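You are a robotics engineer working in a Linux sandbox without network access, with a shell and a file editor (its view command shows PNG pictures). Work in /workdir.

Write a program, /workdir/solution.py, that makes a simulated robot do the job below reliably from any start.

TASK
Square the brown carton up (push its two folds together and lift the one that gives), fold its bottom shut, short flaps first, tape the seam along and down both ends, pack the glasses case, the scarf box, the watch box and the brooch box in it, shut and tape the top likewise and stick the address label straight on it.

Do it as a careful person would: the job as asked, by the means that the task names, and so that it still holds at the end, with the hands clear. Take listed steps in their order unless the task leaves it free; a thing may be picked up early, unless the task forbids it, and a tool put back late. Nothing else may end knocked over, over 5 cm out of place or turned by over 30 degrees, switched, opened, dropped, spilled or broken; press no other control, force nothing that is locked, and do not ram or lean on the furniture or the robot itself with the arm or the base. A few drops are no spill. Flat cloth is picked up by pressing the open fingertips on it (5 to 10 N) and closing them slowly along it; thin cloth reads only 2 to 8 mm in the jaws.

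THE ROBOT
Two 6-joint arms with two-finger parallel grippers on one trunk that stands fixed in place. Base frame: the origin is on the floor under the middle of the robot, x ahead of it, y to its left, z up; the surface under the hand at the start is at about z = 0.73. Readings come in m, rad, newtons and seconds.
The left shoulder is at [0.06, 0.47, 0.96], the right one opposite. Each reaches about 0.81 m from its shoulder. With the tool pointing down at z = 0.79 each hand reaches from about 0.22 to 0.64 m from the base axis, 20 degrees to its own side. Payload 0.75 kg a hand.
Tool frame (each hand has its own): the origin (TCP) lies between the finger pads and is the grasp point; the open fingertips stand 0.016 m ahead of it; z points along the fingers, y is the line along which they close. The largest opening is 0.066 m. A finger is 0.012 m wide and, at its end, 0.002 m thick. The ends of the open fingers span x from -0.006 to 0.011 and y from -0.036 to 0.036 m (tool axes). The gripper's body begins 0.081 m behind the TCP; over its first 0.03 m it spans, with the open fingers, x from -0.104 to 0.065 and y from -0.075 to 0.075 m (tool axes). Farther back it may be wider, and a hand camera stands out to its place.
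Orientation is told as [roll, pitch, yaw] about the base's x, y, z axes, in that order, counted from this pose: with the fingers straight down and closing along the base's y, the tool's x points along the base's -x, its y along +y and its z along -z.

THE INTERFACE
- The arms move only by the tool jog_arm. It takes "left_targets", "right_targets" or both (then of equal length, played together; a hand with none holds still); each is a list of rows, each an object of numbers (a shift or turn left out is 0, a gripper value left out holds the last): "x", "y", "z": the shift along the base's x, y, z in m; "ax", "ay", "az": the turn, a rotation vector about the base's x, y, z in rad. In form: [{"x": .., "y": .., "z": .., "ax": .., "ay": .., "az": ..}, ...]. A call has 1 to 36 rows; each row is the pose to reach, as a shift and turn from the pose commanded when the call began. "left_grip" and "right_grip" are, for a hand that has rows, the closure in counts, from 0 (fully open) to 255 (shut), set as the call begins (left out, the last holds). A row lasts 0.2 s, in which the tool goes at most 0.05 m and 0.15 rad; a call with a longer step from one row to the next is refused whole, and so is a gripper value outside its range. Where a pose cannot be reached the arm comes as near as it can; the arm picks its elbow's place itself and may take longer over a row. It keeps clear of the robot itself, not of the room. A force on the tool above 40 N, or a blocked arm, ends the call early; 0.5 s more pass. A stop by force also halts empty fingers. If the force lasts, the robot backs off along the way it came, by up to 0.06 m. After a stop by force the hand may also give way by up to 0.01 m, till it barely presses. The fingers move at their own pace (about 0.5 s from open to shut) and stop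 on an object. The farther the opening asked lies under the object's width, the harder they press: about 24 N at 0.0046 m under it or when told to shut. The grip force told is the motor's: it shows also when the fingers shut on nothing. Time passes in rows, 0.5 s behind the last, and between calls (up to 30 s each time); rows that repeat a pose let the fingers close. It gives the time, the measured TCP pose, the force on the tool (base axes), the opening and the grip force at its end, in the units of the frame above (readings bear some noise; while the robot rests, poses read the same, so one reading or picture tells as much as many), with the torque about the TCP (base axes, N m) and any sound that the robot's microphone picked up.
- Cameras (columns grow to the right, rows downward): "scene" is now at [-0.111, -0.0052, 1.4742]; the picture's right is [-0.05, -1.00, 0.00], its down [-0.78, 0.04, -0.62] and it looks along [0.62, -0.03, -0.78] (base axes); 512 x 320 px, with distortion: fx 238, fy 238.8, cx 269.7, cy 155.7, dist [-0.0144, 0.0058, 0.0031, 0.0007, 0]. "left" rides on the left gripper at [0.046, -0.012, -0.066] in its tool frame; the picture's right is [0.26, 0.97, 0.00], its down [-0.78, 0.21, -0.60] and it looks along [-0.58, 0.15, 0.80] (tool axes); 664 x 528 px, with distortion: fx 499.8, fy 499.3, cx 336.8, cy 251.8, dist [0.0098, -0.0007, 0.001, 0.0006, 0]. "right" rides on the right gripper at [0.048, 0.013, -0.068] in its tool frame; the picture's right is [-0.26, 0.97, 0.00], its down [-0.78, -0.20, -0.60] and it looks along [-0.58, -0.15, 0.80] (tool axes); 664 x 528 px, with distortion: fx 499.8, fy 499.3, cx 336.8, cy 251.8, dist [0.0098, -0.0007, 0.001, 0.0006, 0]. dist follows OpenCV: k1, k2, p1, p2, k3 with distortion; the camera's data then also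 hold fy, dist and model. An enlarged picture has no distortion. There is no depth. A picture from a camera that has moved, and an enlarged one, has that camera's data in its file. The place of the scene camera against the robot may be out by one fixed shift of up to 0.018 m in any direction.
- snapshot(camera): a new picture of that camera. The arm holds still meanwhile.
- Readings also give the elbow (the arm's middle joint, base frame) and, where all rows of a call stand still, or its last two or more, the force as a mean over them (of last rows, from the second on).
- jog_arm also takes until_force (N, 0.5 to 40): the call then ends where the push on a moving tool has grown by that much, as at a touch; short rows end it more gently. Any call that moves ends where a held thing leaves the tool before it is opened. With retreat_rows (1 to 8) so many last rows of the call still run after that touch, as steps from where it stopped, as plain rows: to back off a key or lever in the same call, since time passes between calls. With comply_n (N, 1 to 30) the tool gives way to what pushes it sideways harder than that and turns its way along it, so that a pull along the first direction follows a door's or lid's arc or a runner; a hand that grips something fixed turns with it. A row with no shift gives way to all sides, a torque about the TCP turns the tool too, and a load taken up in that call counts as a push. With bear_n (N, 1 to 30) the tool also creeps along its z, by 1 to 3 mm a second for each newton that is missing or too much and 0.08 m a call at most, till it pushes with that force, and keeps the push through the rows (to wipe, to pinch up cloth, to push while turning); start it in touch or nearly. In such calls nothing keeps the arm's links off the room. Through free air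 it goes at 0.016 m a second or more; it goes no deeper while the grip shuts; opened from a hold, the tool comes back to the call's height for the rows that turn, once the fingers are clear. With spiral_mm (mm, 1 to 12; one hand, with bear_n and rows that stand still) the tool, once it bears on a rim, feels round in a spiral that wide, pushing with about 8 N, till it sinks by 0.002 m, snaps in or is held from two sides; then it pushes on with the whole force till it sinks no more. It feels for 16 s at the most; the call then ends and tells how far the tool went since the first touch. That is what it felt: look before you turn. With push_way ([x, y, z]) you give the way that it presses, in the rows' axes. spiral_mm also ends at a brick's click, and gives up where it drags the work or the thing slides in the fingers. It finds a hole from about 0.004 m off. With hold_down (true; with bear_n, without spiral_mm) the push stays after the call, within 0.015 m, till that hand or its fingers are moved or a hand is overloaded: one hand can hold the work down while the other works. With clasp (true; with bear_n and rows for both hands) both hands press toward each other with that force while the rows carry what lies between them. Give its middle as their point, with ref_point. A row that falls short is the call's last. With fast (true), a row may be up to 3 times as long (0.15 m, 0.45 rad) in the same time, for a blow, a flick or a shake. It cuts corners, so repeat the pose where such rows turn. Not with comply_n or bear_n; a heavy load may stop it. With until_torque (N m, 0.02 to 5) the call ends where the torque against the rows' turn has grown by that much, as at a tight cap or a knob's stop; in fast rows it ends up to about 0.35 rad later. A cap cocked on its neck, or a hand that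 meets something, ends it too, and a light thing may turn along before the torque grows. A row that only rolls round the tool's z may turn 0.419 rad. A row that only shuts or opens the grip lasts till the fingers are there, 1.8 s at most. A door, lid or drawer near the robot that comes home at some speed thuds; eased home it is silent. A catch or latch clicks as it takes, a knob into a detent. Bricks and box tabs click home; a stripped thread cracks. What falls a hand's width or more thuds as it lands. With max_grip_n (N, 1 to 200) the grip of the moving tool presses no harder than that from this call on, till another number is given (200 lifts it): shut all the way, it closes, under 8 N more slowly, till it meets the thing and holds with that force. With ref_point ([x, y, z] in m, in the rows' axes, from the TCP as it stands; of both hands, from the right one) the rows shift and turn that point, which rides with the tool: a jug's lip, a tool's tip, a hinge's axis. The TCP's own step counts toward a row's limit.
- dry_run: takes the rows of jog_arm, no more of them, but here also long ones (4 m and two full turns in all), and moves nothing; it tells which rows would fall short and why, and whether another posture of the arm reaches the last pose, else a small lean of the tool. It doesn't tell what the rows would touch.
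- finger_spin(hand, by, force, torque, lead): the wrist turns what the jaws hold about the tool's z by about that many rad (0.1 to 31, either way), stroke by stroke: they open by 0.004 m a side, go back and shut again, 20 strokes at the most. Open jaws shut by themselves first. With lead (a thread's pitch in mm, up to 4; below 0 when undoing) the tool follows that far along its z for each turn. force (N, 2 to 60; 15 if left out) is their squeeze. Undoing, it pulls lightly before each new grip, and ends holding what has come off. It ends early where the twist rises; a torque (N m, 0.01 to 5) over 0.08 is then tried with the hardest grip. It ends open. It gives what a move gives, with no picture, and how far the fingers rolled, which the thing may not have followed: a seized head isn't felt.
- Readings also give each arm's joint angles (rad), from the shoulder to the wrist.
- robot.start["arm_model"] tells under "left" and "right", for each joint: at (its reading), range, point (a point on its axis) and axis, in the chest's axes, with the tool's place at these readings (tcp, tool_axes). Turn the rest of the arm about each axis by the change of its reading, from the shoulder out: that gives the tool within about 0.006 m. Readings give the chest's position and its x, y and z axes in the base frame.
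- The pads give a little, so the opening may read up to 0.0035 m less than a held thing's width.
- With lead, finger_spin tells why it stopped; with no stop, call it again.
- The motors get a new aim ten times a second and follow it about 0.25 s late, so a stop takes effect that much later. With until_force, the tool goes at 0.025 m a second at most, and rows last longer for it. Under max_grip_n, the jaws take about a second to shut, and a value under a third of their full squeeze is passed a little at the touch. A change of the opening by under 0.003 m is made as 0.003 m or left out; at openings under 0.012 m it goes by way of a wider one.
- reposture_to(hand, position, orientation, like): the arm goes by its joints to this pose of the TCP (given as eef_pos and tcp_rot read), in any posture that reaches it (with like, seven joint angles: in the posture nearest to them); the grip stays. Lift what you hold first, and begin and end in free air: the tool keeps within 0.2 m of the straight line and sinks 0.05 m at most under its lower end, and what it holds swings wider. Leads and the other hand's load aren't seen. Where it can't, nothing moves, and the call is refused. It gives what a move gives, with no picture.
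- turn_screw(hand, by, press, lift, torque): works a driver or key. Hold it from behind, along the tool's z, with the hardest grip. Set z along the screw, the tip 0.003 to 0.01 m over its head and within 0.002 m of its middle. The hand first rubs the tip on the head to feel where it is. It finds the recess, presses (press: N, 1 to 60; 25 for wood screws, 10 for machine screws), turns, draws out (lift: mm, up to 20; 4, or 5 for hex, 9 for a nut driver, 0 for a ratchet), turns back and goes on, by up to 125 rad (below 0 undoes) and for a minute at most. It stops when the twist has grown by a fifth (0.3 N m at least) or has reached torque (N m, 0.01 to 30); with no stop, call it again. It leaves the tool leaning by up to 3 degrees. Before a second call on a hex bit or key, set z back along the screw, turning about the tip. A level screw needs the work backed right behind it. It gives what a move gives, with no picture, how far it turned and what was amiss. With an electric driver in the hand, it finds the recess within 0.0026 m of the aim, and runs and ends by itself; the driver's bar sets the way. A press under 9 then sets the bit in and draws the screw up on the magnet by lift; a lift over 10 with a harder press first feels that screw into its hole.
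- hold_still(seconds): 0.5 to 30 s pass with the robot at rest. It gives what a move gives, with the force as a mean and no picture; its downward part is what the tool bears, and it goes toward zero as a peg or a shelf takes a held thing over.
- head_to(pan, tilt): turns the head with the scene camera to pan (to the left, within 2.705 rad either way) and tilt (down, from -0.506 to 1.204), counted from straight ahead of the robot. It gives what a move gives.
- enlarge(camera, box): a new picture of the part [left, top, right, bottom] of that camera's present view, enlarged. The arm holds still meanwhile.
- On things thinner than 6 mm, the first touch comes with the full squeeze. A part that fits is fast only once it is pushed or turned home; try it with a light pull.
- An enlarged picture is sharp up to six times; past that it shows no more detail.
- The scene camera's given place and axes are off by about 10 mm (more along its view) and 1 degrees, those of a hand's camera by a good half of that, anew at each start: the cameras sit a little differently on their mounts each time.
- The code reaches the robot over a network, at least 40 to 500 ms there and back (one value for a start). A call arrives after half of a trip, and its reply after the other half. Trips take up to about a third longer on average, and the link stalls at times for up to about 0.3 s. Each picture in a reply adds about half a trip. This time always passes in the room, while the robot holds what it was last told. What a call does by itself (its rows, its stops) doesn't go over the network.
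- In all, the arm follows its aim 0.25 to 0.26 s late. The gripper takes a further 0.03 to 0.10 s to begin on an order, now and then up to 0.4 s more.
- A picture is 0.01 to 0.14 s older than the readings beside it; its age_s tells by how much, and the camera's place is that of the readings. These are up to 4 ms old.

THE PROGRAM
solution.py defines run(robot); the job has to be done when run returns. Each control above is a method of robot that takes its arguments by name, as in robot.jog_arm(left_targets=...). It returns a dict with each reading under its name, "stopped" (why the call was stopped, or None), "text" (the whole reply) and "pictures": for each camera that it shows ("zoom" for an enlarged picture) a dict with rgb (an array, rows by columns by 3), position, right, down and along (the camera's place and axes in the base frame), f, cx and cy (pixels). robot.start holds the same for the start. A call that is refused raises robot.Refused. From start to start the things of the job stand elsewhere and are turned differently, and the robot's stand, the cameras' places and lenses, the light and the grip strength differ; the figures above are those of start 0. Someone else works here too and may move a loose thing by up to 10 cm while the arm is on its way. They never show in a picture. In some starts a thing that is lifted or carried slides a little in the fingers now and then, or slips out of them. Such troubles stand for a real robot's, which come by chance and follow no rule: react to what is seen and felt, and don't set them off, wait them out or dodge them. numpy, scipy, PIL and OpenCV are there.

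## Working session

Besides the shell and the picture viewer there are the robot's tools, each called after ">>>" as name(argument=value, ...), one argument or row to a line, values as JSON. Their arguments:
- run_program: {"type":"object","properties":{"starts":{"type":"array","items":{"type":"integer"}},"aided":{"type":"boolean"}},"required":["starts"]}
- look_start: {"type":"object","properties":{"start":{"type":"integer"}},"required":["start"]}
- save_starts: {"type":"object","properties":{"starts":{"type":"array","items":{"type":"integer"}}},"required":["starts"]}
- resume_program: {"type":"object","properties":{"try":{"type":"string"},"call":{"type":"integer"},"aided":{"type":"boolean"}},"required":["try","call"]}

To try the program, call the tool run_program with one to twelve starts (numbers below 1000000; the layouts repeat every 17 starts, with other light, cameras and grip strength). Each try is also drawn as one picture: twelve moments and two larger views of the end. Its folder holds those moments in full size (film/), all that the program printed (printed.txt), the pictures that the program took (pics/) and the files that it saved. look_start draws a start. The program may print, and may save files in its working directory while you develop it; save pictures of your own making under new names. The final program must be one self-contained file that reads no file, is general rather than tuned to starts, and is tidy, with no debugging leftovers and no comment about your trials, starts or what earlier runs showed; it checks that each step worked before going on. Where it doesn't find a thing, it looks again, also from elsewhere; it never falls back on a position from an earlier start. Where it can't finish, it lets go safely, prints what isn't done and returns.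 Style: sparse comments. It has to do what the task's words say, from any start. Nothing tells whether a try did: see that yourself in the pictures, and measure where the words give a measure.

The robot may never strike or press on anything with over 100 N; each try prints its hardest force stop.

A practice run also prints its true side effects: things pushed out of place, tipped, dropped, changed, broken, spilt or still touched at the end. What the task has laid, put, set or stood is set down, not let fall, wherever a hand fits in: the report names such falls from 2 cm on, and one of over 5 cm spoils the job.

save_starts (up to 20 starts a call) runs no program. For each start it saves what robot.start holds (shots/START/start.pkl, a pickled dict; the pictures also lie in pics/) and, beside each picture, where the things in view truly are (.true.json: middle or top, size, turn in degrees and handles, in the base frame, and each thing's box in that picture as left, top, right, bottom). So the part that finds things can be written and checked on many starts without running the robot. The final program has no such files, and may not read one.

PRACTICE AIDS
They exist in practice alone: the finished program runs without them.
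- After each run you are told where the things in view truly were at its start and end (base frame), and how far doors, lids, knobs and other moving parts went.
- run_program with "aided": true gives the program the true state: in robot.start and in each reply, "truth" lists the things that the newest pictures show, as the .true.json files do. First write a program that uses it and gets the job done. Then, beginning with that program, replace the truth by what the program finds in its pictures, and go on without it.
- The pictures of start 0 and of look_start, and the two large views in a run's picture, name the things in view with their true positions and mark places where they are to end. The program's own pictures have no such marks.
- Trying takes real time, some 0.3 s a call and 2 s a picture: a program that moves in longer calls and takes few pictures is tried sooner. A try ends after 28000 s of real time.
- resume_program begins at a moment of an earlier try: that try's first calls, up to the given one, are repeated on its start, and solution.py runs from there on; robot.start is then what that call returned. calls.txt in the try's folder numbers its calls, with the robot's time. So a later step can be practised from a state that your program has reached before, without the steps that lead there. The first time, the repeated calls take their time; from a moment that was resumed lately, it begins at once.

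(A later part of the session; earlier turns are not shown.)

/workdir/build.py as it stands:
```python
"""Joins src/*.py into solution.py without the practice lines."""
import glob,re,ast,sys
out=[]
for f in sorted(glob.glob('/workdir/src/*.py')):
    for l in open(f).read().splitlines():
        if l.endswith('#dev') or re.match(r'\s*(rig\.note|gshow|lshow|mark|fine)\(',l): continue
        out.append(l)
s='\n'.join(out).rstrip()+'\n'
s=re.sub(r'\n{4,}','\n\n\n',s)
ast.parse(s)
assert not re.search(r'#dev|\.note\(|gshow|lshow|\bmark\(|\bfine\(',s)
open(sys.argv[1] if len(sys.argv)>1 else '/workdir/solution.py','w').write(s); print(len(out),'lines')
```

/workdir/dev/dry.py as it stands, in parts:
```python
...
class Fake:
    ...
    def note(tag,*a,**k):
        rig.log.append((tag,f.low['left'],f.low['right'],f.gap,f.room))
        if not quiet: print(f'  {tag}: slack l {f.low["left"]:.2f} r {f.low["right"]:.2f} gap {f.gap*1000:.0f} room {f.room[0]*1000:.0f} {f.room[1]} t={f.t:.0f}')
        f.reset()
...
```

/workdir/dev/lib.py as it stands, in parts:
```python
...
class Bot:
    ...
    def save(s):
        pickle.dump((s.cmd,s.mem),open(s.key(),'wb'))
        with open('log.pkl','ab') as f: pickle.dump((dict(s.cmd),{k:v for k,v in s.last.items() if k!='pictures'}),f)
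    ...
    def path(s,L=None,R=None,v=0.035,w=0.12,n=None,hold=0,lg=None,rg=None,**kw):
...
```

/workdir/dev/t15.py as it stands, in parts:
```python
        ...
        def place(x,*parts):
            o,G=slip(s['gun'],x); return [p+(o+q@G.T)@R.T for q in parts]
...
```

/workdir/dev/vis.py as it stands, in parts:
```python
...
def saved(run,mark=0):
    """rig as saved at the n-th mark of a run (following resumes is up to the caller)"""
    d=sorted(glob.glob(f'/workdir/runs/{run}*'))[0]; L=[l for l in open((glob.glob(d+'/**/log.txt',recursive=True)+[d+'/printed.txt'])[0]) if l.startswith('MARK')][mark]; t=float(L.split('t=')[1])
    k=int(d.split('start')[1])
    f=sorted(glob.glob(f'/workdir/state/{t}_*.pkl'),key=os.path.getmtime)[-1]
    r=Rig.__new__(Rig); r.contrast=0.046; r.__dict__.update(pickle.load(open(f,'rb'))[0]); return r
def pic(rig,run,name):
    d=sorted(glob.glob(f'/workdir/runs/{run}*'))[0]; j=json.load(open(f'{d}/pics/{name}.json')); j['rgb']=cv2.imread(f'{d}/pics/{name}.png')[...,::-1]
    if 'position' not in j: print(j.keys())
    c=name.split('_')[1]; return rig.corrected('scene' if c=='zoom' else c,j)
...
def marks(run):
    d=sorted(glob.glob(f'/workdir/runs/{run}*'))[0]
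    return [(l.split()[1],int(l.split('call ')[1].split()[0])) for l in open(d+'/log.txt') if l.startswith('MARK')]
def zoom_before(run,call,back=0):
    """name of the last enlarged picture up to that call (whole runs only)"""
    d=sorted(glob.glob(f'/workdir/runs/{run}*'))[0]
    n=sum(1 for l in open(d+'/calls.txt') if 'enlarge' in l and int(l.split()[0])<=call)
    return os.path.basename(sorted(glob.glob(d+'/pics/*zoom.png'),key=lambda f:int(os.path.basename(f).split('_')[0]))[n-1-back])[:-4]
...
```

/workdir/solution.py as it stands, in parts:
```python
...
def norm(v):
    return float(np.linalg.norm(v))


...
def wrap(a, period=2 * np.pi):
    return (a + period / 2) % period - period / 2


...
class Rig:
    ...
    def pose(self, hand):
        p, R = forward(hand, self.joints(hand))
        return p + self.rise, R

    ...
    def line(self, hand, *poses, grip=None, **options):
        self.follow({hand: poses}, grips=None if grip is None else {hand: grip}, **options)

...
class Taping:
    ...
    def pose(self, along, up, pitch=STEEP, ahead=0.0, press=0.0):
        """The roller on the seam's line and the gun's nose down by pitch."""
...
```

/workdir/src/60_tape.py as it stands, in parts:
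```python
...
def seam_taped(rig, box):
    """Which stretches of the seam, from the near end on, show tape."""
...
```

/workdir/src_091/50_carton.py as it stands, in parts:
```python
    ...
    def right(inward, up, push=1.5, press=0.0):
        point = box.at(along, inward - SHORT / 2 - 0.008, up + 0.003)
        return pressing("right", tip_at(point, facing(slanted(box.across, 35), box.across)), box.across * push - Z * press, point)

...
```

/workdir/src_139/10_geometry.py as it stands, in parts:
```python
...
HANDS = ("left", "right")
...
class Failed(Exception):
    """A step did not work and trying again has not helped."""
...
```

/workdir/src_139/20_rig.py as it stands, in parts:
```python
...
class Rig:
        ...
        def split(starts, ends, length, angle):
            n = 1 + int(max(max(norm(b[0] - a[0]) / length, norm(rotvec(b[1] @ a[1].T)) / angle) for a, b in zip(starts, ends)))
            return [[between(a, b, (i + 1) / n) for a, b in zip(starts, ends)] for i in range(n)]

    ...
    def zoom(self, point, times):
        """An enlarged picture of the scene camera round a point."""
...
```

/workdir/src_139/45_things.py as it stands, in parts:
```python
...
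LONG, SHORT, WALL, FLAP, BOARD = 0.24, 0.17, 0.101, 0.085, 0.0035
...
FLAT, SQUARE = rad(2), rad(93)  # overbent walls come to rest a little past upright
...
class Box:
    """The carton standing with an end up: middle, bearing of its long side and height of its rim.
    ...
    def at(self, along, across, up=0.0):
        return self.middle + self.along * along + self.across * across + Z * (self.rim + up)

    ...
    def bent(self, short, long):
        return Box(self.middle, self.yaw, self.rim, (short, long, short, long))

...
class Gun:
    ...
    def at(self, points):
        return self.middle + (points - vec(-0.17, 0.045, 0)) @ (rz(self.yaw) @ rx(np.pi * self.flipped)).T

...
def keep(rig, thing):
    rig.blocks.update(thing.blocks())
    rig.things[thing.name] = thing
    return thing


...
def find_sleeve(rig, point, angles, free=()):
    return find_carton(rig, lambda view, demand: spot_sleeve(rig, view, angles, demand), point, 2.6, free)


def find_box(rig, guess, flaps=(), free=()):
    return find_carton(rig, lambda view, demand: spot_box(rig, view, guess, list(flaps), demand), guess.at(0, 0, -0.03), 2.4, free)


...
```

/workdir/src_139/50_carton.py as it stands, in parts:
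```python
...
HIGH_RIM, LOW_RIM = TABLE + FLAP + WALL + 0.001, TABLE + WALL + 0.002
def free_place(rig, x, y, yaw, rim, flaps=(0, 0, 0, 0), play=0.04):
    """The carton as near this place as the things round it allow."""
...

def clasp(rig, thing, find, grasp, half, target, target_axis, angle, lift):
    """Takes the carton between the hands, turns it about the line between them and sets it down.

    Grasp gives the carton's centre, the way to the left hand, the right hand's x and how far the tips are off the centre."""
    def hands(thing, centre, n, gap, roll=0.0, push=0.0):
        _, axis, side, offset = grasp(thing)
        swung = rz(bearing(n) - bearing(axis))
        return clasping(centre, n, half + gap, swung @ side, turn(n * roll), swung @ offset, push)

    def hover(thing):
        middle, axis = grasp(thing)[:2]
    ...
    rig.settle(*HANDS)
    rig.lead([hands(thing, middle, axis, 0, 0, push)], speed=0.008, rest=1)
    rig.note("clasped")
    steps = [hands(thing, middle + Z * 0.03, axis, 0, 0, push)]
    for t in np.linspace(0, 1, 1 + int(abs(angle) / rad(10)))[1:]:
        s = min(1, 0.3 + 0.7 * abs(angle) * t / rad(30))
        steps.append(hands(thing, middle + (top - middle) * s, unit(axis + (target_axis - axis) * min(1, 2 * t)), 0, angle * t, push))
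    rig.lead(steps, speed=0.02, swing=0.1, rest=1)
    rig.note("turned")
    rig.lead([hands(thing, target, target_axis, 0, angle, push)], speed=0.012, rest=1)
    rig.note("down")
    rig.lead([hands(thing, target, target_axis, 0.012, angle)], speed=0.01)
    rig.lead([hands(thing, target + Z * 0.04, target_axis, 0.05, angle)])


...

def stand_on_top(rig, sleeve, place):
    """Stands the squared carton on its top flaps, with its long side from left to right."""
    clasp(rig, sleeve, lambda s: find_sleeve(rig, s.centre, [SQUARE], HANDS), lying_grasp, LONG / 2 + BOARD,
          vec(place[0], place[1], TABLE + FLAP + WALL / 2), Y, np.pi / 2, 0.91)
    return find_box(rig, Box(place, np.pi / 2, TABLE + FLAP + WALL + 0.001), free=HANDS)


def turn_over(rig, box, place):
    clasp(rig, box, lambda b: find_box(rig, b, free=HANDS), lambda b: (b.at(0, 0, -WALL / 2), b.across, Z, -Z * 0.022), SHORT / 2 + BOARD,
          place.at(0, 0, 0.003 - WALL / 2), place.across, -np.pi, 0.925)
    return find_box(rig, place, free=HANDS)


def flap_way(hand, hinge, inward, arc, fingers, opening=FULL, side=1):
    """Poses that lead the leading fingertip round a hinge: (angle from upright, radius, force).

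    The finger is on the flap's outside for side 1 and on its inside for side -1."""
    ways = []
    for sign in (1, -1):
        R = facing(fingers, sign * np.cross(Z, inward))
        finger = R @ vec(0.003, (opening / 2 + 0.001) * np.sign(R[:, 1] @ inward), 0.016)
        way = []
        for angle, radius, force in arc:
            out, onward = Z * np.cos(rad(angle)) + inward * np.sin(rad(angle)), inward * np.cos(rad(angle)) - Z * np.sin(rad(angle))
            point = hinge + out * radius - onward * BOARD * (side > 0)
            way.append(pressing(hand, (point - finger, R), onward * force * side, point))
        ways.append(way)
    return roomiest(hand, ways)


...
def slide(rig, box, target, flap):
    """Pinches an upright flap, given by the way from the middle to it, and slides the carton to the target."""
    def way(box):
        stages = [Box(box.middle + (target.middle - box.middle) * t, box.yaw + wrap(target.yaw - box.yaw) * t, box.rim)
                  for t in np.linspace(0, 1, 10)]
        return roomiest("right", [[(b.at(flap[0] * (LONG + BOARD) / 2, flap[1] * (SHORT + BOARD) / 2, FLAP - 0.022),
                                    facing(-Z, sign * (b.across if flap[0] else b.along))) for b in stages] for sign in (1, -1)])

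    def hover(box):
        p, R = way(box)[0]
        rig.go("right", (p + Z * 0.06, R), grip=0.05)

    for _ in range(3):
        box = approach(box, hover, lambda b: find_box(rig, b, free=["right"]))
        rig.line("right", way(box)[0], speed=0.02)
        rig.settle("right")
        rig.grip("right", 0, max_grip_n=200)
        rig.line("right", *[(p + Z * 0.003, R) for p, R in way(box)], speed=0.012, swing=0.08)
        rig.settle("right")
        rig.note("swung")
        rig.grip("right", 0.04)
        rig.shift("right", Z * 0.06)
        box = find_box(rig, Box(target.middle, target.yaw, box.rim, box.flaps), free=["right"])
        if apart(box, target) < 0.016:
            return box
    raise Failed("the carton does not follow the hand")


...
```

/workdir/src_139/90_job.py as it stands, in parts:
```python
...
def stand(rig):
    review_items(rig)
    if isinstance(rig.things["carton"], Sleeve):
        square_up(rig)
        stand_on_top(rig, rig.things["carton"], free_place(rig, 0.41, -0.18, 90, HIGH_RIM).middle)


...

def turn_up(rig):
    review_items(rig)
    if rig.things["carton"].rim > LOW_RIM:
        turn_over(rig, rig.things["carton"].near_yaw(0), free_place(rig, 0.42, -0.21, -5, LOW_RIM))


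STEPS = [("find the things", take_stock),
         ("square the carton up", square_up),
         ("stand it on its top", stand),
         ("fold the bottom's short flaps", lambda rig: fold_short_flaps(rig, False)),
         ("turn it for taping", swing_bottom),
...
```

```bash
cd /workdir && sed -n '80,200p' dev/env.py | cut -c1-220; cat dev/job.py; cat src/40_seeing.py | sed -n '1,75p'
```

```text
def gshow(tp,tag=''):
    rig,box=tp.rig,tp.box
    rig.zoom(box.at(0,0,0.03),2.0)
    g=rig.robot.fresh.get('red tape gun')
    o,G=rig.gun; p,R=rig.pose('right'); B=np.c_[box.along,box.across,Z]; t=''
    if g:
        d=vec(g['centre'])-g['handles'][0]; M=R@slipped(rig.gun,rock=tp.rock)[1]
        def res(x):
            A=M@turn(x); return np.r_[(A@vec(.0934,.017,0)-d)/.0004,(deg(np.arccos(A[2,2]))-g['tilt'])/.3,wrap(bearing(A[:,0])-rad(g['yaw']))*norm(A[:2,0])/.003,x[0]/.2]
        x=least_squares(res,np.zeros(3)).x; A=M@turn(x)
        ro=vec(g['handles'][0])+A@vec(.234,-.032,0); c,C=cframe(rig)
        al=C[:,0]*np.sign(C[:,0]@box.along); up=C[:,2]*np.sign(C[2,2]); T=np.c_[al,np.cross(up,al),up]
        t=f"TRUE {((T.T@(ro-c)-Z*.0505)*1000).round()} err {deg(x).round()} axis {deg(T.T@A[:,2])[::2].round()} box {(c[:2]*1000).round()}"
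        if getattr(rig,'handcam',0):
            v=rig.look('right'); rig.hc=getattr(rig,'hc',[])+[(tag,v.rgb,R.T@A,R.T@(ro-p))]; pickle.dump(rig.hc,open('hc.pkl','wb'))
    print(f"   {tag} w{rig.width('right')*1000:.1f} n {(tp.where()*1000).round()} rock {deg(tp.rock):.1f} {t}".replace(". "," ").replace(".]","]"))
def true_feeder(rig):
    l=rig.robot.truth['address label']; a=rad(l['yaw']); f=vec(l['centre'])+heading(a+np.pi/2)*0.026
    return [block(f,a,.06,.059,.805),block(l['centre'],a,.038,.057,.806)]
def ishow(rig):
    for n in SIZES:
        t=rig.robot.fresh.get(n)
        if t: print('   ',n[:5],t['centre'],t['yaw'],t['tilt'],end=';')
    print()
def lshow(rig,tag,cam='left'):
    p,R=rig.pose(cam); rig.zoom(p+R[:,2]*0.05,5); l=rig.robot.fresh.get('address label')
    print(tag,'tip',p+R[:,2]*.016,'w',rig.width('left'),l and (l['centre'],l['yaw'],l['tilt'],l['foot_top_z']))

_search=Rig.search
def _s(rig,what,spot,point,times,free=()):
    n=[0]
    def sp(v):
        n[0]+=1; r=spot(v)
        if not r: print(f'   [{rig.robot.n}] miss {what} #{n[0]}',getattr(env_last,'v',''))
        return r
    r=_search(rig,what,sp,point,times,free)
    if what=='carton' and getattr(rig,'showfit',1) and not rig.gun: print(f'   fit {r.middle[:2]} {deg(r.yaw):.0f}',r.flaps.round() if hasattr(r,'flaps') else round(deg(r.angle)),env_last.v)
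    return r
Rig.search=_s
class env_last: v=''
_likeness=likeness
def likeness(*a):
    r=_likeness(*a); env_last.v=vec(r).round(3); return r
_edge_match=edge_match
def edge_match(*a):
    r=_edge_match(*a); env_last.v=vec(r).round(3); env_last.all.append(env_last.v[0]); return r
env_last.all=[]

def gauge(rig):
    """rigid map truth -> my frame, from items and gun on the table"""
    if not hasattr(rig,'gau'):
        a=[];b=[]
        for n in ITEMS+['address label']:
            t=rig.robot.truth.get(n)
            if t and n in rig.things: a.append(t['centre'][:2]); b.append(rig.things[n].middle[:2])
        t=rig.robot.truth['red tape gun']; g=rig.things['tape gun']
        a+=[t['handles'][0][:2]]*3; b+=[g.at(vec(-.234,.032,0))[:2]]*3
        a=vec(a);b=vec(b);A=a-a.mean(0);B=b-b.mean(0); th=np.arctan2((A[:,0]*B[:,1]-A[:,1]*B[:,0]).sum(),(A*B).sum())
        R=rz(th); rig.gau=R,np.r_[b.mean(0),0]-R@np.r_[a.mean(0),0]
        print('gauge',deg(th).round(2),rig.gau[1],'res',((a@R[:2,:2].T+rig.gau[1][:2]-b)*1000).round().ravel())
    return rig.gau
def fine(rig,tag=''):
    rig.zoom(vec(0.42,-0.17,0.89),3); F=rig.robot.fresh; c,R=cframe(rig)
    print(tag,c[:2],*[f"{n[0]}{F['brown carton '+n]['now']:.1f}" if 'brown carton '+n in F else '?' for n in ('left wall','left bottom flap','right bottom flap','front bottom flap','back bottom flap')],'up',R[:2,2].round
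      *[f"{h[0]} e={((rig.pose(h)[0]-rig.aim[h][0])*1000).round()} F={vec(rig.now[h+'_force']).round()}".replace(". "," ").replace(".]","]") for h in HANDS])
def revive(robot,run,name,k=0):
    """rig from a named mark of a run, for a resume at a later call"""
    import vis
    rig=vis.saved(run,[i for i,m in enumerate(vis.marks(run)) if m[0].startswith(name)][k]); rig.robot=Spy(robot); rig.now=robot.start; rig.verbose=0; rig.showfit=0
    for h in HANDS: rig.adopt(h); rig.unsure.add(h)
    return rig
from env import *
import env,traceback
VERBOSE=0
def run(robot,upto=99,stage=None):
    rig=begin(robot); rig.verbose=VERBOSE; rig.showfit=0; rig.blocks.update(ROOM)
    if stage is not None: rig.stage=stage
    for i,(name,step) in enumerate(env.STEPS[:upto]):
        if i<getattr(rig,'stage',0): continue
        t=time.process_time()
        if not attempt(rig,step): print('FAILED',name); return
        rig.stage=i+1; mark(rig,f'{i}:{name.replace(" ","_")} cpu {time.process_time()-t:.0f}')


# Seeing: a thing is a set of convex parts, and it is where their outline covers most of its colour

# log(red / green) and log(blue / green), counted from those of the table
TINTS = {"table": (0, 0), "carton": (0.1, -0.12), "tape": (0.31, -0.68), "red": (0.9, 0.1), "white": (-0.13, 0.21),
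         "glasses case": (-0.86, 0.18), "scarf box": (0.02, -0.69), "watch box": (-0.36, 0.61), "brooch box": (0.19, 0.28)}


def tint(rgb):
    r, g, b = np.moveaxis(np.log(rgb.astype(np.float32) + 4), -1, 0)
    return np.stack([r - g, b - g, np.maximum(np.maximum(r, g), b)], -1)


def table_tint(views):
    """The table is the palest of the large warm areas."""
    grid = plane(vec(0.3, -0.6, TABLE), X * 0.006, Y * 0.006, 65, 170)
    t = np.vstack([tint(v.sample(grid)[v.sees(grid)]) for v in views])
    t = t[(abs(t[:, 0] - 0.18) < 0.2) & (abs(t[:, 0] - t[:, 1] - 0.5) < 0.3) & (t[:, 2] > 4.3)]
    warmth = t[:, 0] - t[:, 1]
    mode = np.percentile(warmth, 25)
    for _ in range(6):
        near = abs(warmth - mode) < 0.07
        mode = np.median(warmth[near])
    return np.median(t[near], 0)


def card_mix(rig, view):
    """The mix of the two tints that grain and shade change least, so that it tells card from table."""
    t = tint(cv2.GaussianBlur(view.rgb, (0, 0), 0.7)) - rig.table_tint[view.name]
    return cv2.GaussianBlur(t[..., 0] + 0.45 * t[..., 1], (0, 0), 1).astype(np.float32)


def card_contrast(rig, view):
    """The mix of the flat carton, which is the only large thing of its colour."""
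    mix = view.sample(plane(vec(0.3, -0.42, TABLE), X * 0.004, Y * 0.004, 70, 100), card_mix(rig, view))
    return np.clip(np.median(np.r_[0.05, mix[(mix > 0.03) & (mix < 0.1)]]), 0.04, 0.075)


def colour_shares(rig, view):
    if view.shares is None:
        t = tint(cv2.GaussianBlur(view.rgb, (0, 0), 0.7)) - rig.table_tint[view.name]
        d = np.linalg.norm(t[:, :, None, :2] - vec(list(TINTS.values())).astype(np.float32), axis=-1)
        shares = np.exp((d.min(-1, keepdims=True) - d) / 0.04)
        shares /= shares.sum(-1, keepdims=True)
        card = 0.5 + 0.5 * np.tanh((card_mix(rig, view) / rig.contrast - 0.54) / 0.2)
        shares[..., :2] = shares[..., :2].sum(-1, keepdims=True) * np.dstack([1 - card, card])
        grey = (d[..., list(TINTS).index("white")] < 0.25) & (t[..., 2] < -0.6)
        dark = cv2.dilate((grey | (t[..., 2] < -1.5)).astype(np.uint8), np.ones((3, 3), np.uint8))
        view.shares = dict(zip(TINTS, np.moveaxis(shares * (1 - dark[..., None]), -1, 0)))
        for pale in ("table", "white"):
            view.shares[pale] *= np.clip((t[..., 2] + 0.8) / 0.25, 0, 1)
    return view.shares


def evidence(rig, view, colours, against=None):
    """For each pixel: 1 for these colours, -1 for those against them and 0 for the rest, the robot and the floor."""
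    shares = colour_shares(rig, view)
    against = [c for c in TINTS if c not in colours] if against is None else against
    found = sum(shares[c] for c in colours) - sum(shares[c] for c in against)
    if "carton" in colours:
        x = np.linspace(rig.edge + 0.002, rig.edge - 0.15, 2)
        found[outline(view, [vec([(a, b, TABLE) for a in x for b in (-0.7, 0.4)])]) > 0] = 0
    return found.astype(np.float32)


def outline(view, parts):
    mask = np.zeros(view.rgb.shape[:2], np.uint8)
    uv = np.round(view.pixel(np.vstack(parts)) * 16).astype(np.int32)
    for points in np.split(uv, np.cumsum([len(p) for p in parts])[:-1]):
        cv2.fillConvexPoly(mask, cv2.convexHull(points), 1, shift=4)
    return mask


def fit(layers, start, spread, rounds=18, stay=0.0):
```

```bash
cd /workdir && cat dev/vis.py | cut -c1-200; grep -n "MARK" runs/134_start100/log.txt | cut -c1-80
```

```text
import sys; sys.path.insert(0,'/workdir/dev')
from env import *
import env
def data(k): return pickle.load(open(f'/workdir/data/{k}.pkl','rb'))
def sheet(ims,cols,w,path='/workdir/v/a.png'):
    ims=[cv2.resize(i,(w,int(i.shape[0]*w/i.shape[1])),interpolation=cv2.INTER_AREA) for i in ims]
    ims=[i if i.ndim==3 else np.dstack([i]*3) for i in ims]
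    h=max(i.shape[0] for i in ims); out=np.zeros((h*-(-len(ims)//cols),w*cols,3),np.uint8)
    for n,i in enumerate(ims): out[n//cols*h:n//cols*h+i.shape[0],n%cols*w:n%cols*w+w]=i
    cv2.imwrite(path,out[...,::-1])
import json
def saved(run,mark=0):
    """rig as saved at the n-th mark of a run (following resumes is up to the caller)"""
    d=sorted(glob.glob(f'/workdir/runs/{run}*'))[0]; L=[l for l in open((glob.glob(d+'/**/log.txt',recursive=True)+[d+'/printed.txt'])[0]) if l.startswith('MARK')][mark]; t=float(L.split('t=')[1])
    k=int(d.split('start')[1])
    f=sorted(glob.glob(f'/workdir/state/{t}_*.pkl'),key=os.path.getmtime)[-1]
    r=Rig.__new__(Rig); r.contrast=0.046; r.__dict__.update(pickle.load(open(f,'rb'))[0]); return r
def pic(rig,run,name):
    d=sorted(glob.glob(f'/workdir/runs/{run}*'))[0]; j=json.load(open(f'{d}/pics/{name}.json')); j['rgb']=cv2.imread(f'{d}/pics/{name}.png')[...,::-1]
    if 'position' not in j: print(j.keys())
    c=name.split('_')[1]; return rig.corrected('scene' if c=='zoom' else c,j)
def overlay(view,found,parts):
    im=view.rgb.copy(); cv2.drawContours(im,cv2.findContours(outline(view,parts),cv2.RETR_LIST,cv2.CHAIN_APPROX_NONE)[0],-1,(0,255,0),1)
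    e=np.dstack([np.uint8(127+127*found)]*3); cv2.drawContours(e,cv2.findContours(outline(view,parts),cv2.RETR_LIST,cv2.CHAIN_APPROX_NONE)[0],-1,(0,255,0),1); return [im,e]
def marks(run):
    d=sorted(glob.glob(f'/workdir/runs/{run}*'))[0]
    return [(l.split()[1],int(l.split('call ')[1].split()[0])) for l in open(d+'/log.txt') if l.startswith('MARK')]
def zoom_before(run,call,back=0):
    """name of the last enlarged picture up to that call (whole runs only)"""
    d=sorted(glob.glob(f'/workdir/runs/{run}*'))[0]
    n=sum(1 for l in open(d+'/calls.txt') if 'enlarge' in l and int(l.split()[0])<=call)
    return os.path.basename(sorted(glob.glob(d+'/pics/*zoom.png'),key=lambda f:int(os.path.basename(f).split('_')[0]))[n-1-back])[:-4]
def bare(run):
    """an uncalibrated rig with the colours of a run that saved no state"""
    r=Rig.__new__(Rig); r.askew={c:np.zeros(6) for c in HANDS+('scene',)}; r.rise=np.zeros(3); r.edge=.2; r.things={}; r.blocks={}; r.contrast=.05
    d=sorted(glob.glob(f'/workdir/runs/{run}*'))[0]
    z=[os.path.basename(f)[:-4] for f in sorted(glob.glob(d+'/pics/*zoom.png'),key=lambda f:int(os.path.basename(f).split('_')[0]))]
    r.table_tint={'scene':table_tint([pic(r,run,n) for n in z[:2]])}
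    v=pic(r,run,z[2]); r.contrast=card_contrast(r,v); r.edge=table_edge(r,v); r.zooms=z; return r
1:MARK 0:find_the_things cpu 13 call 47 t=99.8
9:MARK 1:square_the_carton_up cpu 7 call 93 t=198.9
13:MARK 2:stand_it_on_its_top cpu 1 call 109 t=226.9
19:MARK 3:fold_the_bottom's_short_flaps cpu 2 call 137 t=278.2
21:MARK 4:turn_it_for_taping cpu 1 call 149 t=302.1
26:MARK gun call 184 t=367.7
50:MARK off call 269 t=483.8
61:MARK gun call 312 t=568.1
74:MARK 5:shut_and_tape_the_bottom cpu 19 call 347 t=643.5
78:MARK 6:turn_it_upright cpu 2 call 364 t=676.5
80:MARK 7:spread_the_top's_long_flaps cpu 1 call 377 t=712.1
142:MARK 8:pack_the_four_things cpu 8 call 574 t=1103.7
144:MARK 9:turn_it_for_taping cpu 1 call 586 t=1123.7
148:MARK 10:fold_the_top's_short_flaps cpu 1 call 600 t=1157.2
157:MARK gun call 651 t=1246.5
180:MARK off call 736 t=1359.8
198:MARK gun call 808 t=1515.5
224:MARK off call 902 t=1633.5
237:MARK 11:shut_and_tape_the_top cpu 26 call 934 t=1695.4
246:MARK 12:stick_the_label_on cpu 4 call 977 t=1784.2
```

```bash
cd /workdir && cat > /tmp/b.py <<'E'
import sys,io,contextlib; sys.path.insert(0,'dev')
from vis import *
for d in sorted(glob.glob('runs/1[0-3]*')):
    run=os.path.basename(d)
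    if not os.path.exists(d+'/log.txt'): continue
    M=marks(run)
    if not M or not M[0][0].startswith('0:'): continue
    k=[i for i,m in enumerate(M) if m[0].startswith('6:turn_it_up')]
    if not k or sorted(glob.glob(d+'*'))[0]!=d: continue
    try:
        rig=saved(run,k[0]); v=pic(rig,run,zoom_before(run,M[k[0]][1])); rig.zoom=lambda *a:v
        box=rig.things['carton']
        with contextlib.redirect_stdout(io.StringIO()): n=seam_taped(rig,Box(box.middle,box.yaw,HIGH_RIM,(90,)*4)).sum()
        print(run[:3]+'/'+run[9:],n,end='; ')
    except Exception as e: print(run,'ERR',str(e)[:30],end='; ')
E
python /tmp/b.py
```

```text
104_start0 ERR list index out of range; 104_start4 ERR list index out of range; 104_start7 ERR list index out of range; 105_start12 ERR list index out of range; 105_start13 ERR list index out of range; 105_start16 ERR list index out of range; 105_start20 ERR list index out of range; 105_start21 ERR list index out of range; 105_start23 ERR list index out of range; 110_start24 ERR list index out of range; 110_start26 ERR list index out of range; 110_start29 ERR list index out of range; 110_start30 ERR list index out of range; 110_start32 ERR list index out of range; 110_start33 ERR list index out of range; 110_start35 ERR list index out of range; 113_start36 ERR list index out of range; 113_start37 ERR list index out of range; 113_start38 ERR list index out of range; 113_start39 ERR list index out of range; 113_start40 ERR list index out of range; 113_start41 ERR list index out of range; 113_start42 ERR list index out of range; 113_start43 ERR list index out of range; 113_start45 ERR list index out of range; 113_start46 ERR list index out of range; 113_start47 ERR list index out of range; 119_start22 ERR list index out of range; 119_start23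 ERR list index out of range; 119_start48 ERR list index out of range; 119_start50 ERR list index out of range; 119_start55 ERR list index out of range; 127_start75 ERR list index out of range; 127_start77 ERR list index out of range; 134/100 0; 134/101 0; 134/102 0; 134/103 0; 134/104 0; 134/105 0; 134/106 0; 134/107 0; 134/96 0; 134/97 0; 134/98 0; 134/99 0; 
```

```bash
cd /workdir && python - <<'E'
p='src/50_carton.py'; s=open(p).read()
def rep(a,b):
    global s
    assert s.count(a)==1,a
    s=s.replace(a,b)
rep('''def clasp(rig, thing, find, grasp, half, target, target_axis, angle, lift):
    """Takes the carton between the hands, turns it about the line between them and sets it down.
''','''def clasp(rig, thing, find, grasp, half, result, target, target_axis, angle, lift):
    """Takes the carton between the hands, turns it about the line between them and sets it down as the result.
''')
rep('''    rig.note("turned")
''','''    rig.note("turned")
    keep(rig, result)
''')
rep(s[s.index('def stand_on_top'):s.index('def flap_way')],'''def stand_on_top(rig, sleeve, place):
    """Stands the squared carton on its top flaps, with its long side from left to right."""
    clasp(rig, sleeve, lambda s: find_sleeve(rig, s.centre, [SQUARE], HANDS), lying_grasp, LONG / 2 + BOARD,
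          place, place.at(0, 0, -0.001 - WALL / 2), place.along, np.pi / 2, 0.91)


def turn_over(rig, box, place):
    clasp(rig, box, lambda b: find_box(rig, b, free=HANDS), lambda b: (b.at(0, 0, -WALL / 2), b.across, Z, -Z * 0.022), SHORT / 2 + BOARD,
          place, place.at(0, 0, 0.003 - WALL / 2), place.across, -np.pi, 0.925)


''')
open(p,'w').write(s)
p='src/90_job.py'; s=open(p).read()
rep('''free_place(rig, 0.41, -0.18, 90, HIGH_RIM).middle)
''','''free_place(rig, 0.41, -0.18, 90, HIGH_RIM))
    find_box(rig, rig.things["carton"], free=HANDS)
''')
rep('''def turn_up(rig):
''','''def turn_up(rig):
    """The carton has the same outline either way up, so the tape tells whether it has turned."""
''')
rep('''free_place(rig, 0.42, -0.21, -5, LOW_RIM))
''','''free_place(rig, 0.42, -0.21, -5, LOW_RIM))
    box = find_box(rig, rig.things["carton"], free=HANDS)
    unturned = Box(box.middle, box.yaw, HIGH_RIM).bent(90, 90)
    if seam_taped(rig, unturned).sum() > 6:
        keep(rig, unturned)
        raise Failed("the carton has not turned over")
''')
open(p,'w').write(s)
E
cat src/70_pack.py
```

```text
# Packing

SLOTS = {"glasses case": (-0.035, 0.034), "scarf box": (-0.042, -0.034), "watch box": (0.07, -0.034), "brooch box": (0.078, 0.034)}
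ITEM_GRIP = 8
FLOOR = TABLE + 2 * BOARD


def item_grasp(item, turned, tilt):
    """The hand on an item, leaning by tilt toward its camera's side."""
    R = rz(item.yaw + turned + np.pi) @ DOWN @ ry(tilt)
    return item.middle + Z * (item.height - 0.012) - 0.008 * R[:, 2], R


def fits(hand, pose, blocks, margin=0.004):
    """Whether the hand can come straight down to this pose."""
    return min(slack(hand, (pose[0] + Z * up, pose[1])) for up in (0, 0.07)) > 0.06 and clearance(hand, pose, blocks) > margin


def holds(item, blocks, hands=HANDS, tilts=sorted(range(-40, 35, 5), key=abs), margin=0.004):
    return ((hand, (turned, rad(tilt))) for tilt in tilts for turned in np.arange(0, 2 * np.pi, item.period) for hand in hands
            if fits(hand, item_grasp(item, turned, rad(tilt)), blocks, margin))


def packing_hold(item, blocks, margin=0.004):
    return next(holds(item, blocks, ["right"], (0, 10, 20)[::1 if item.length > 0.1 else -1], margin), None)


def relay(rig, item):
    """A hand, its hold and a free place for the item, from where the right hand can pack it."""
    blocks = rig.others("table", item.name)
    grips = list(holds(item, blocks))
    places = [item.moved((x, y), a) for x in np.arange(rig.edge + 0.035, 0.47, 0.02) for y in np.arange(-0.02, 0.17, 0.02)
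              for a in np.arange(8) * np.pi / 8] if grips else []
    places.sort(key=lambda p: norm((p.middle - vec(rig.edge + 0.07, 0.06, TABLE)) * (1, 0.7, 0)))
    for place in places:
        if place.skin()[:, 0].min() > rig.edge - 0.015 and gap_to_blocks(place.skin(), 0.016, blocks) > 0 and packing_hold(place, blocks, 0.01):
            for (hand, hold), flip in itertools.product(grips, (0, np.pi)):
                if fits(hand, item_grasp(place, hold[0] + flip, hold[1]), blocks, 0.006):
                    return hand, hold, item.moved(place.middle, place.yaw + flip)
    return None


def dragging(item, turned, tilt, move, share=0.0, up=0.0):
    """Both fingertips on an item's top, toward its trailing side, so that it does not tip."""
    point = item.middle + move * share - unit(move) * 0.007 + Z * (item.height + up)
    return tip_at(point, rz(item.yaw + turned + np.pi / 2) @ DOWN @ ry(tilt))


def freeing(rig, items, tilts, turns):
    """An item, a hand, its hold and a short drag after which the item can be taken."""
    for (far, margin), item in itertools.product(((0.03, 0.01), (0.05, 0.01), (0.08, 0.008), (0.12, 0.005), (0.05, 0.004)), items):
        blocks, skin = rig.others("table", item.name), item.skin()
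        for move in sorted(RING * far, key=lambda m: m[0] + 0.3 * m[1]):
            gaps = [gap_to_blocks(skin + move * t, 0, blocks) for t in np.linspace(0, 1, 6)]
            if min(gaps) > min(gaps[0], 0.004) - 0.002 and item.middle[0] + move[0] > rig.edge + 0.04 \
                    and any(holds(item.moved(item.middle + move, item.yaw), blocks, margin=margin)):
                for tilt, turned, hand in itertools.product(rad(tilts), rad(turns), HANDS):
                    if all(fits(hand, dragging(item, turned, tilt, move, t), blocks, 0.002) for t in (0, 1)):
                        return item, hand, (turned, tilt, move)
    return None


def hover_over(rig, hand, item, grasp, opening):
    """Brings the hand over an item. Gives the item as the hand's camera sees it, if the grasp still fits there."""
    rig.park(HANDS[1 - HANDS.index(hand)])
    for _ in range(3):
        p, R = grasp(item)
        rig.go(hand, (p + Z * 0.06, R), grip=opening)
        view = rig.look(hand)
        found = item_evidence(rig, view, item.name)
        seen = fit_item(view, found, item, 0.003, stay=40)[0]
        print("   hover", ((seen.middle - item.middle)[:2] * 1000).round(1), np.degrees(seen.yaw - item.yaw).round(1), vec(edge_match(view, found, seen.parts())).round(2))  #dev
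        if min(edge_match(view, found, seen.parts()) - vec(0.85, 0.1)) < 0:
            seen = find_item(rig, item.name, item.middle, [hand])
            seen = seen.moved(seen.middle, item.yaw + wrap(seen.yaw - item.yaw, item.period))
        if apart(keep(rig, seen), item) < 0.008:
            return seen
        if seen.size != item.size or not fits(hand, grasp(seen), rig.others("table", item.name), 0):
            break
        item = seen
    rig.park(hand)
    return None


def drag_free(rig, item, hand, hold):
    def tips(share, up=0.0, press=0.0):
        p, R = dragging(item, *hold, share, up)
        return pressing(hand, (p, R), (unit(hold[2]) * 0.4 * share - Z) * press, p + 0.016 * R[:, 2])

    item = hover_over(rig, hand, item, lambda seen: dragging(seen, *hold), item.length * 0.45)
    if item:
        rig.line(hand, tips(0, 0.01), speed=0.02)
        rig.settle(hand)
        rig.line(hand, tips(0), tips(0, 0, 4), tips(1, 0, 4), speed=0.007, rest=2)
        rig.note("dragged")
        rig.line(hand, tips(1), tips(1, 0.06), speed=0.012)


def corners_in_hand(item, hold):
    p, R = item_grasp(item, *hold)
    return (slab(item.middle, item.yaw, item.length, item.width, TABLE, TABLE + item.height) - p) @ R


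def slot_pose(box, item, hold):
    """The hand leans away from the walls: the long things go to the near end and the small ones to the far end."""
    along, across = SLOTS[item.name]
    small = along > 0
    R = turn(box.along * rad(12) * np.sign(across)) @ rz(box.yaw + np.pi * small) @ DOWN @ ry(max(hold[1], rad(21) * small))
    corners = corners_in_hand(item, hold) @ R.T
    point = box.at(along, across) - corners.mean(0)
    return vec(point[0], point[1], FLOOR + 0.001 - 0.006 * small - corners[:, 2].min()), R


def holding(rig, hand):
    return len(rig.load[hand]) > 0 and rig.width(hand) > 0.012


def take(rig, hand, item, hold):
    """Tells whether the item is in the hand."""
    item = hover_over(rig, hand, item, lambda seen: item_grasp(seen, *hold), FULL)
    if not item:
        return False
    p, R = item_grasp(item, *hold)
    rig.line(hand, (p + Z * 0.03, R), speed=0.02)
    rig.settle(hand, within=0.0015)
    rig.line(hand, (p, R), speed=0.01, rest=1)
    rig.note("touch")
    if rig.pose(hand)[0][2] > p[2] + 0.007 or abs(rig.grip(hand, 0, rest=8, max_grip_n=ITEM_GRIP) - item.width) > 0.007:
        rig.grip(hand, FULL)
        rig.line(hand, (p + Z * 0.07, R), speed=0.02)
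        rig.park(hand)
        return False
    corners = corners_in_hand(item, hold)
    rig.load[hand] = [np.c_[[corners[[0, 1, 4, 5]].mean(0), corners.mean(0), corners[[2, 3, 6, 7]].mean(0)], np.full(3, 0.03)]]
    del rig.blocks[item.name]
    rig.line(hand, (p + Z * 0.07, R), speed=0.015)
    rig.note("lifted")
    return True


def let_go(rig, hand, item):
    if not holding(rig, hand):
        raise Failed(f"the {item.name} has left the hand")
    rig.grip(hand, min(item.width + 0.009, FULL), rest=3)
    rig.load[hand] = ()


def put_down(rig, hand, place, hold):
    p, R = item_grasp(place, *hold)
    rig.go(hand, (p + Z * 0.07, R), pace=0.7)
    rig.line(hand, (p + Z * 0.015, R), speed=0.015)
    rig.settle(hand)
    rig.line(hand, (p + Z * 0.001, R), speed=0.008)
    let_go(rig, hand, keep(rig, place))
    rig.line(hand, (p + Z * 0.07, R), speed=0.02)


def put_in(rig, item, hold):
    def over(box):
        p, R = slot_pose(box, item, hold)
        inward = box.at(0, 0) - box.at(*(SLOTS[item.name] * vec(0.4, 0.7)))
        return vec(p[0], p[1], box.rim + FLAP + 0.06) + inward, R

    box = approach(rig.things["carton"], lambda b: rig.go("right", over(b), pace=0.7), lambda b: find_box(rig, b))
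    (high, _), (p, R) = over(box), slot_pose(box, item, hold)
    rig.line("right", (high - Z * 0.02, R), speed=0.015)
    rig.settle("right")
    rig.line("right", (high - Z * 0.09, R), (p + Z * 0.05, R), speed=0.015)
    rig.settle("right")
    rig.line("right", (p, R), speed=0.008, rest=1)
    rig.note("in")
    if rig.pose("right")[0][2] > p[2] + 0.015:
        raise Failed(f"the {item.name} does not go down into the carton")
    let_go(rig, "right", item)
    del rig.things[item.name]
    rig.line("right", (p + Z * 0.04, R), (high - Z * 0.09, R), (high, R), speed=0.02)
    rig.note("out")


def carry(rig, item, hand, hold, place=None):
    """Takes an item to a place on the table or into the carton; after a hitch it is tried again or set back."""
    if not take(rig, hand, item, hold):
        return
    for goal in (place, place, item):
        try:
            return put_down(rig, hand, goal, hold) if goal else put_in(rig, item, hold)
        except Failed as trouble:
            if not holding(rig, hand):
                raise
            print("Carrying on:", trouble)
            rig.resync(hand)
            rig.shift(hand, Z * max(0.97 - rig.aim[hand][0][2], 0), speed=0.02)
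    raise Failed(f"the {item.name} cannot be set down")


def seen_inside(rig, name):
    box = rig.things["carton"]
    inside = [slab(box.middle, box.yaw, LONG, SHORT, TABLE, box.rim)]
    view = rig.peer("right", box.at(0, 0, -WALL), [box.at(*at) for at in ((0, 0, 0.22), (-0.03, -0.03, 0.22), (0, -0.06, 0.25))])
    rig.park("right")
    return bool(view and patches(view, item_evidence(rig, view, name) * outline(view, inside), FLOOR + 0.03, 0.0008))


def items_left(rig):
    """Looks for the items that have not been packed. One that has slipped from the hand may lie in the carton."""
    view = rig.zoom(vec(0.43, 0.1, TABLE), 3)
    for name in [n for n in ITEMS if n in rig.things]:
        item = spot_item(rig, view, name)
        if item:
            keep(rig, item)
        elif name not in rig.blocks and seen_inside(rig, name):
            del rig.things[name]
        else:
            find_item(rig, name, rig.things[name].middle, HANDS)
    return sorted((rig.things[n] for n in ITEMS if n in rig.things), key=lambda i: norm(i.middle - vec(rig.edge + 0.04, 0.05, TABLE)))


def pack_next(rig, items):
    """Only the right hand reaches into the carton, so far items are first set nearer, and hemmed ones are first drawn free."""
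    for item in items:
        plan = packing_hold(item, rig.others("table", item.name))
        if plan:
            print("pack", item.name, np.degrees(plan[1]))  #dev
            return carry(rig, item, *plan)
    for item in items:
        plan = relay(rig, item)
        if plan:
            print("relay", item.name, plan[0], np.degrees(plan[1]), plan[2].middle, np.degrees(plan[2].yaw))  #dev
            carry(rig, item, *plan)
            return rig.park(plan[0])
    plan = freeing(rig, items, (0, 10, -10, 15, -15, 20, -20), (0, 180)) or freeing(rig, items, (30, -30, 38, -38), (25, -25, 155, 205))
    if plan:
        print("drag", plan[0].name, plan[1], plan[2][2][:2] * 100)  #dev
        drag_free(rig, *plan)
        return rig.park(*HANDS)
    box, aside = rig.things["carton"], free_place(rig, 0.39, -0.32, 0, LOW_RIM)
    if apart(box, aside) < 0.03:
        raise Failed("there is no way to take the " + " or the ".join(i.name for i in items))
    print("slide", "aside")  #dev
    return slide(rig, box, aside, (-1, 0))


def pack(rig):
    troubles = []
    for _ in range(20):
        items = items_left(rig)
        if not items:
            return
        try:
            pack_next(rig, items)
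        except Failed as trouble:
            if troubles.count(str(trouble)) > 2:
                raise
            troubles.append(str(trouble))
            print("Packing on:", trouble)
            rig.note("trouble")
            rig.withdraw(*HANDS)
    raise Failed("the items cannot all be taken")
```

```bash
cd /workdir && cat > dev/ends.py <<'E'
import sys,glob
from PIL import Image,ImageDraw
ds=sorted(glob.glob(f'/workdir/runs/{sys.argv[1]}_*'),key=lambda d:int(d.split('start')[1]))
W=Image.new('RGB',(4*330,3*300))
for k,d in enumerate(ds):
    z=sorted(glob.glob(d+'/pics/*zoom.png'),key=lambda f:int(f.split('/')[-1].split('_')[0]))[-2]
    i=Image.open(z).convert('RGB'); w,h=i.size; i=i.crop((int(w/2-h*.44),int(h*.12),int(w/2+h*.44),int(h*.92))).resize((330,300),Image.LANCZOS)
    ImageDraw.Draw(i).text((3,3),d.split('start')[1],fill=(0,0,255)); W.paste(i,(k%4*330,k//4*300))
W.save('/workdir/v/a.png')
E
python dev/ends.py 139
```

```text
(no output)
```

View /workdir/v/a.png

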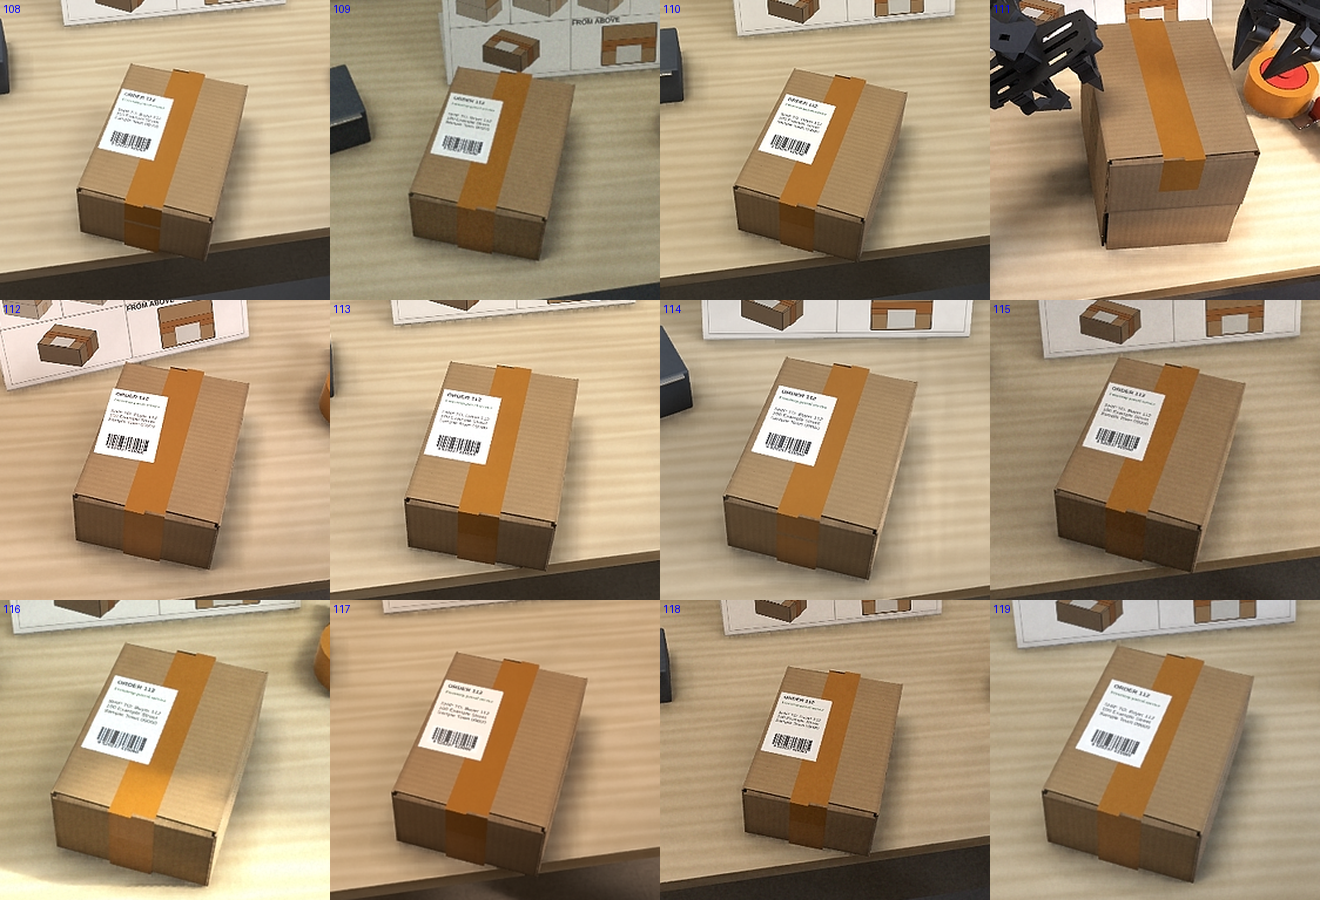

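```bash
cd /workdir && python - <<'E'
p='src/50_carton.py'; s=open(p).read()
def rep(a,b):
    global s
    assert s.count(a)==1,a
    s=s.replace(a,b)
rep('''    def way(box):
        stages = [Box(box.middle + (target.middle - box.middle) * t, box.yaw + wrap(target.yaw - box.yaw) * t, box.rim)
                  for t in np.linspace(0, 1, 10)]
''','''    def stages(box):
        return [Box(box.middle + (target.middle - box.middle) * t, box.yaw + wrap(target.yaw - box.yaw) * t, box.rim, box.flaps)
                for t in np.linspace(0, 1, 10)]

    def way(box):
''')
rep('for b in stages] for sign','for b in stages(box)] for sign')
rep('''        rig.line("right", *[(p + Z * 0.003, R) for p, R in way(box)], speed=0.012, swing=0.08)
''','''        try:
            rig.line("right", *[(p + Z * 0.003, R) for p, R in way(box)], speed=0.012, swing=0.08)
        finally:
            keep(rig, stages(box)[np.argmin([norm(p - rig.pose("right")[0]) for p, _ in way(box)])])
''')
open(p,'w').write(s)
E
python build.py && cp solution.py dev/solution_142.py && rm -rf src_142 && cp -r src src_142; df -h . | tail -1; du -sh runs
```

```text
2497 lines
/dev/vda        252G  5.6G   76G   7% /
2.4G	runs
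```

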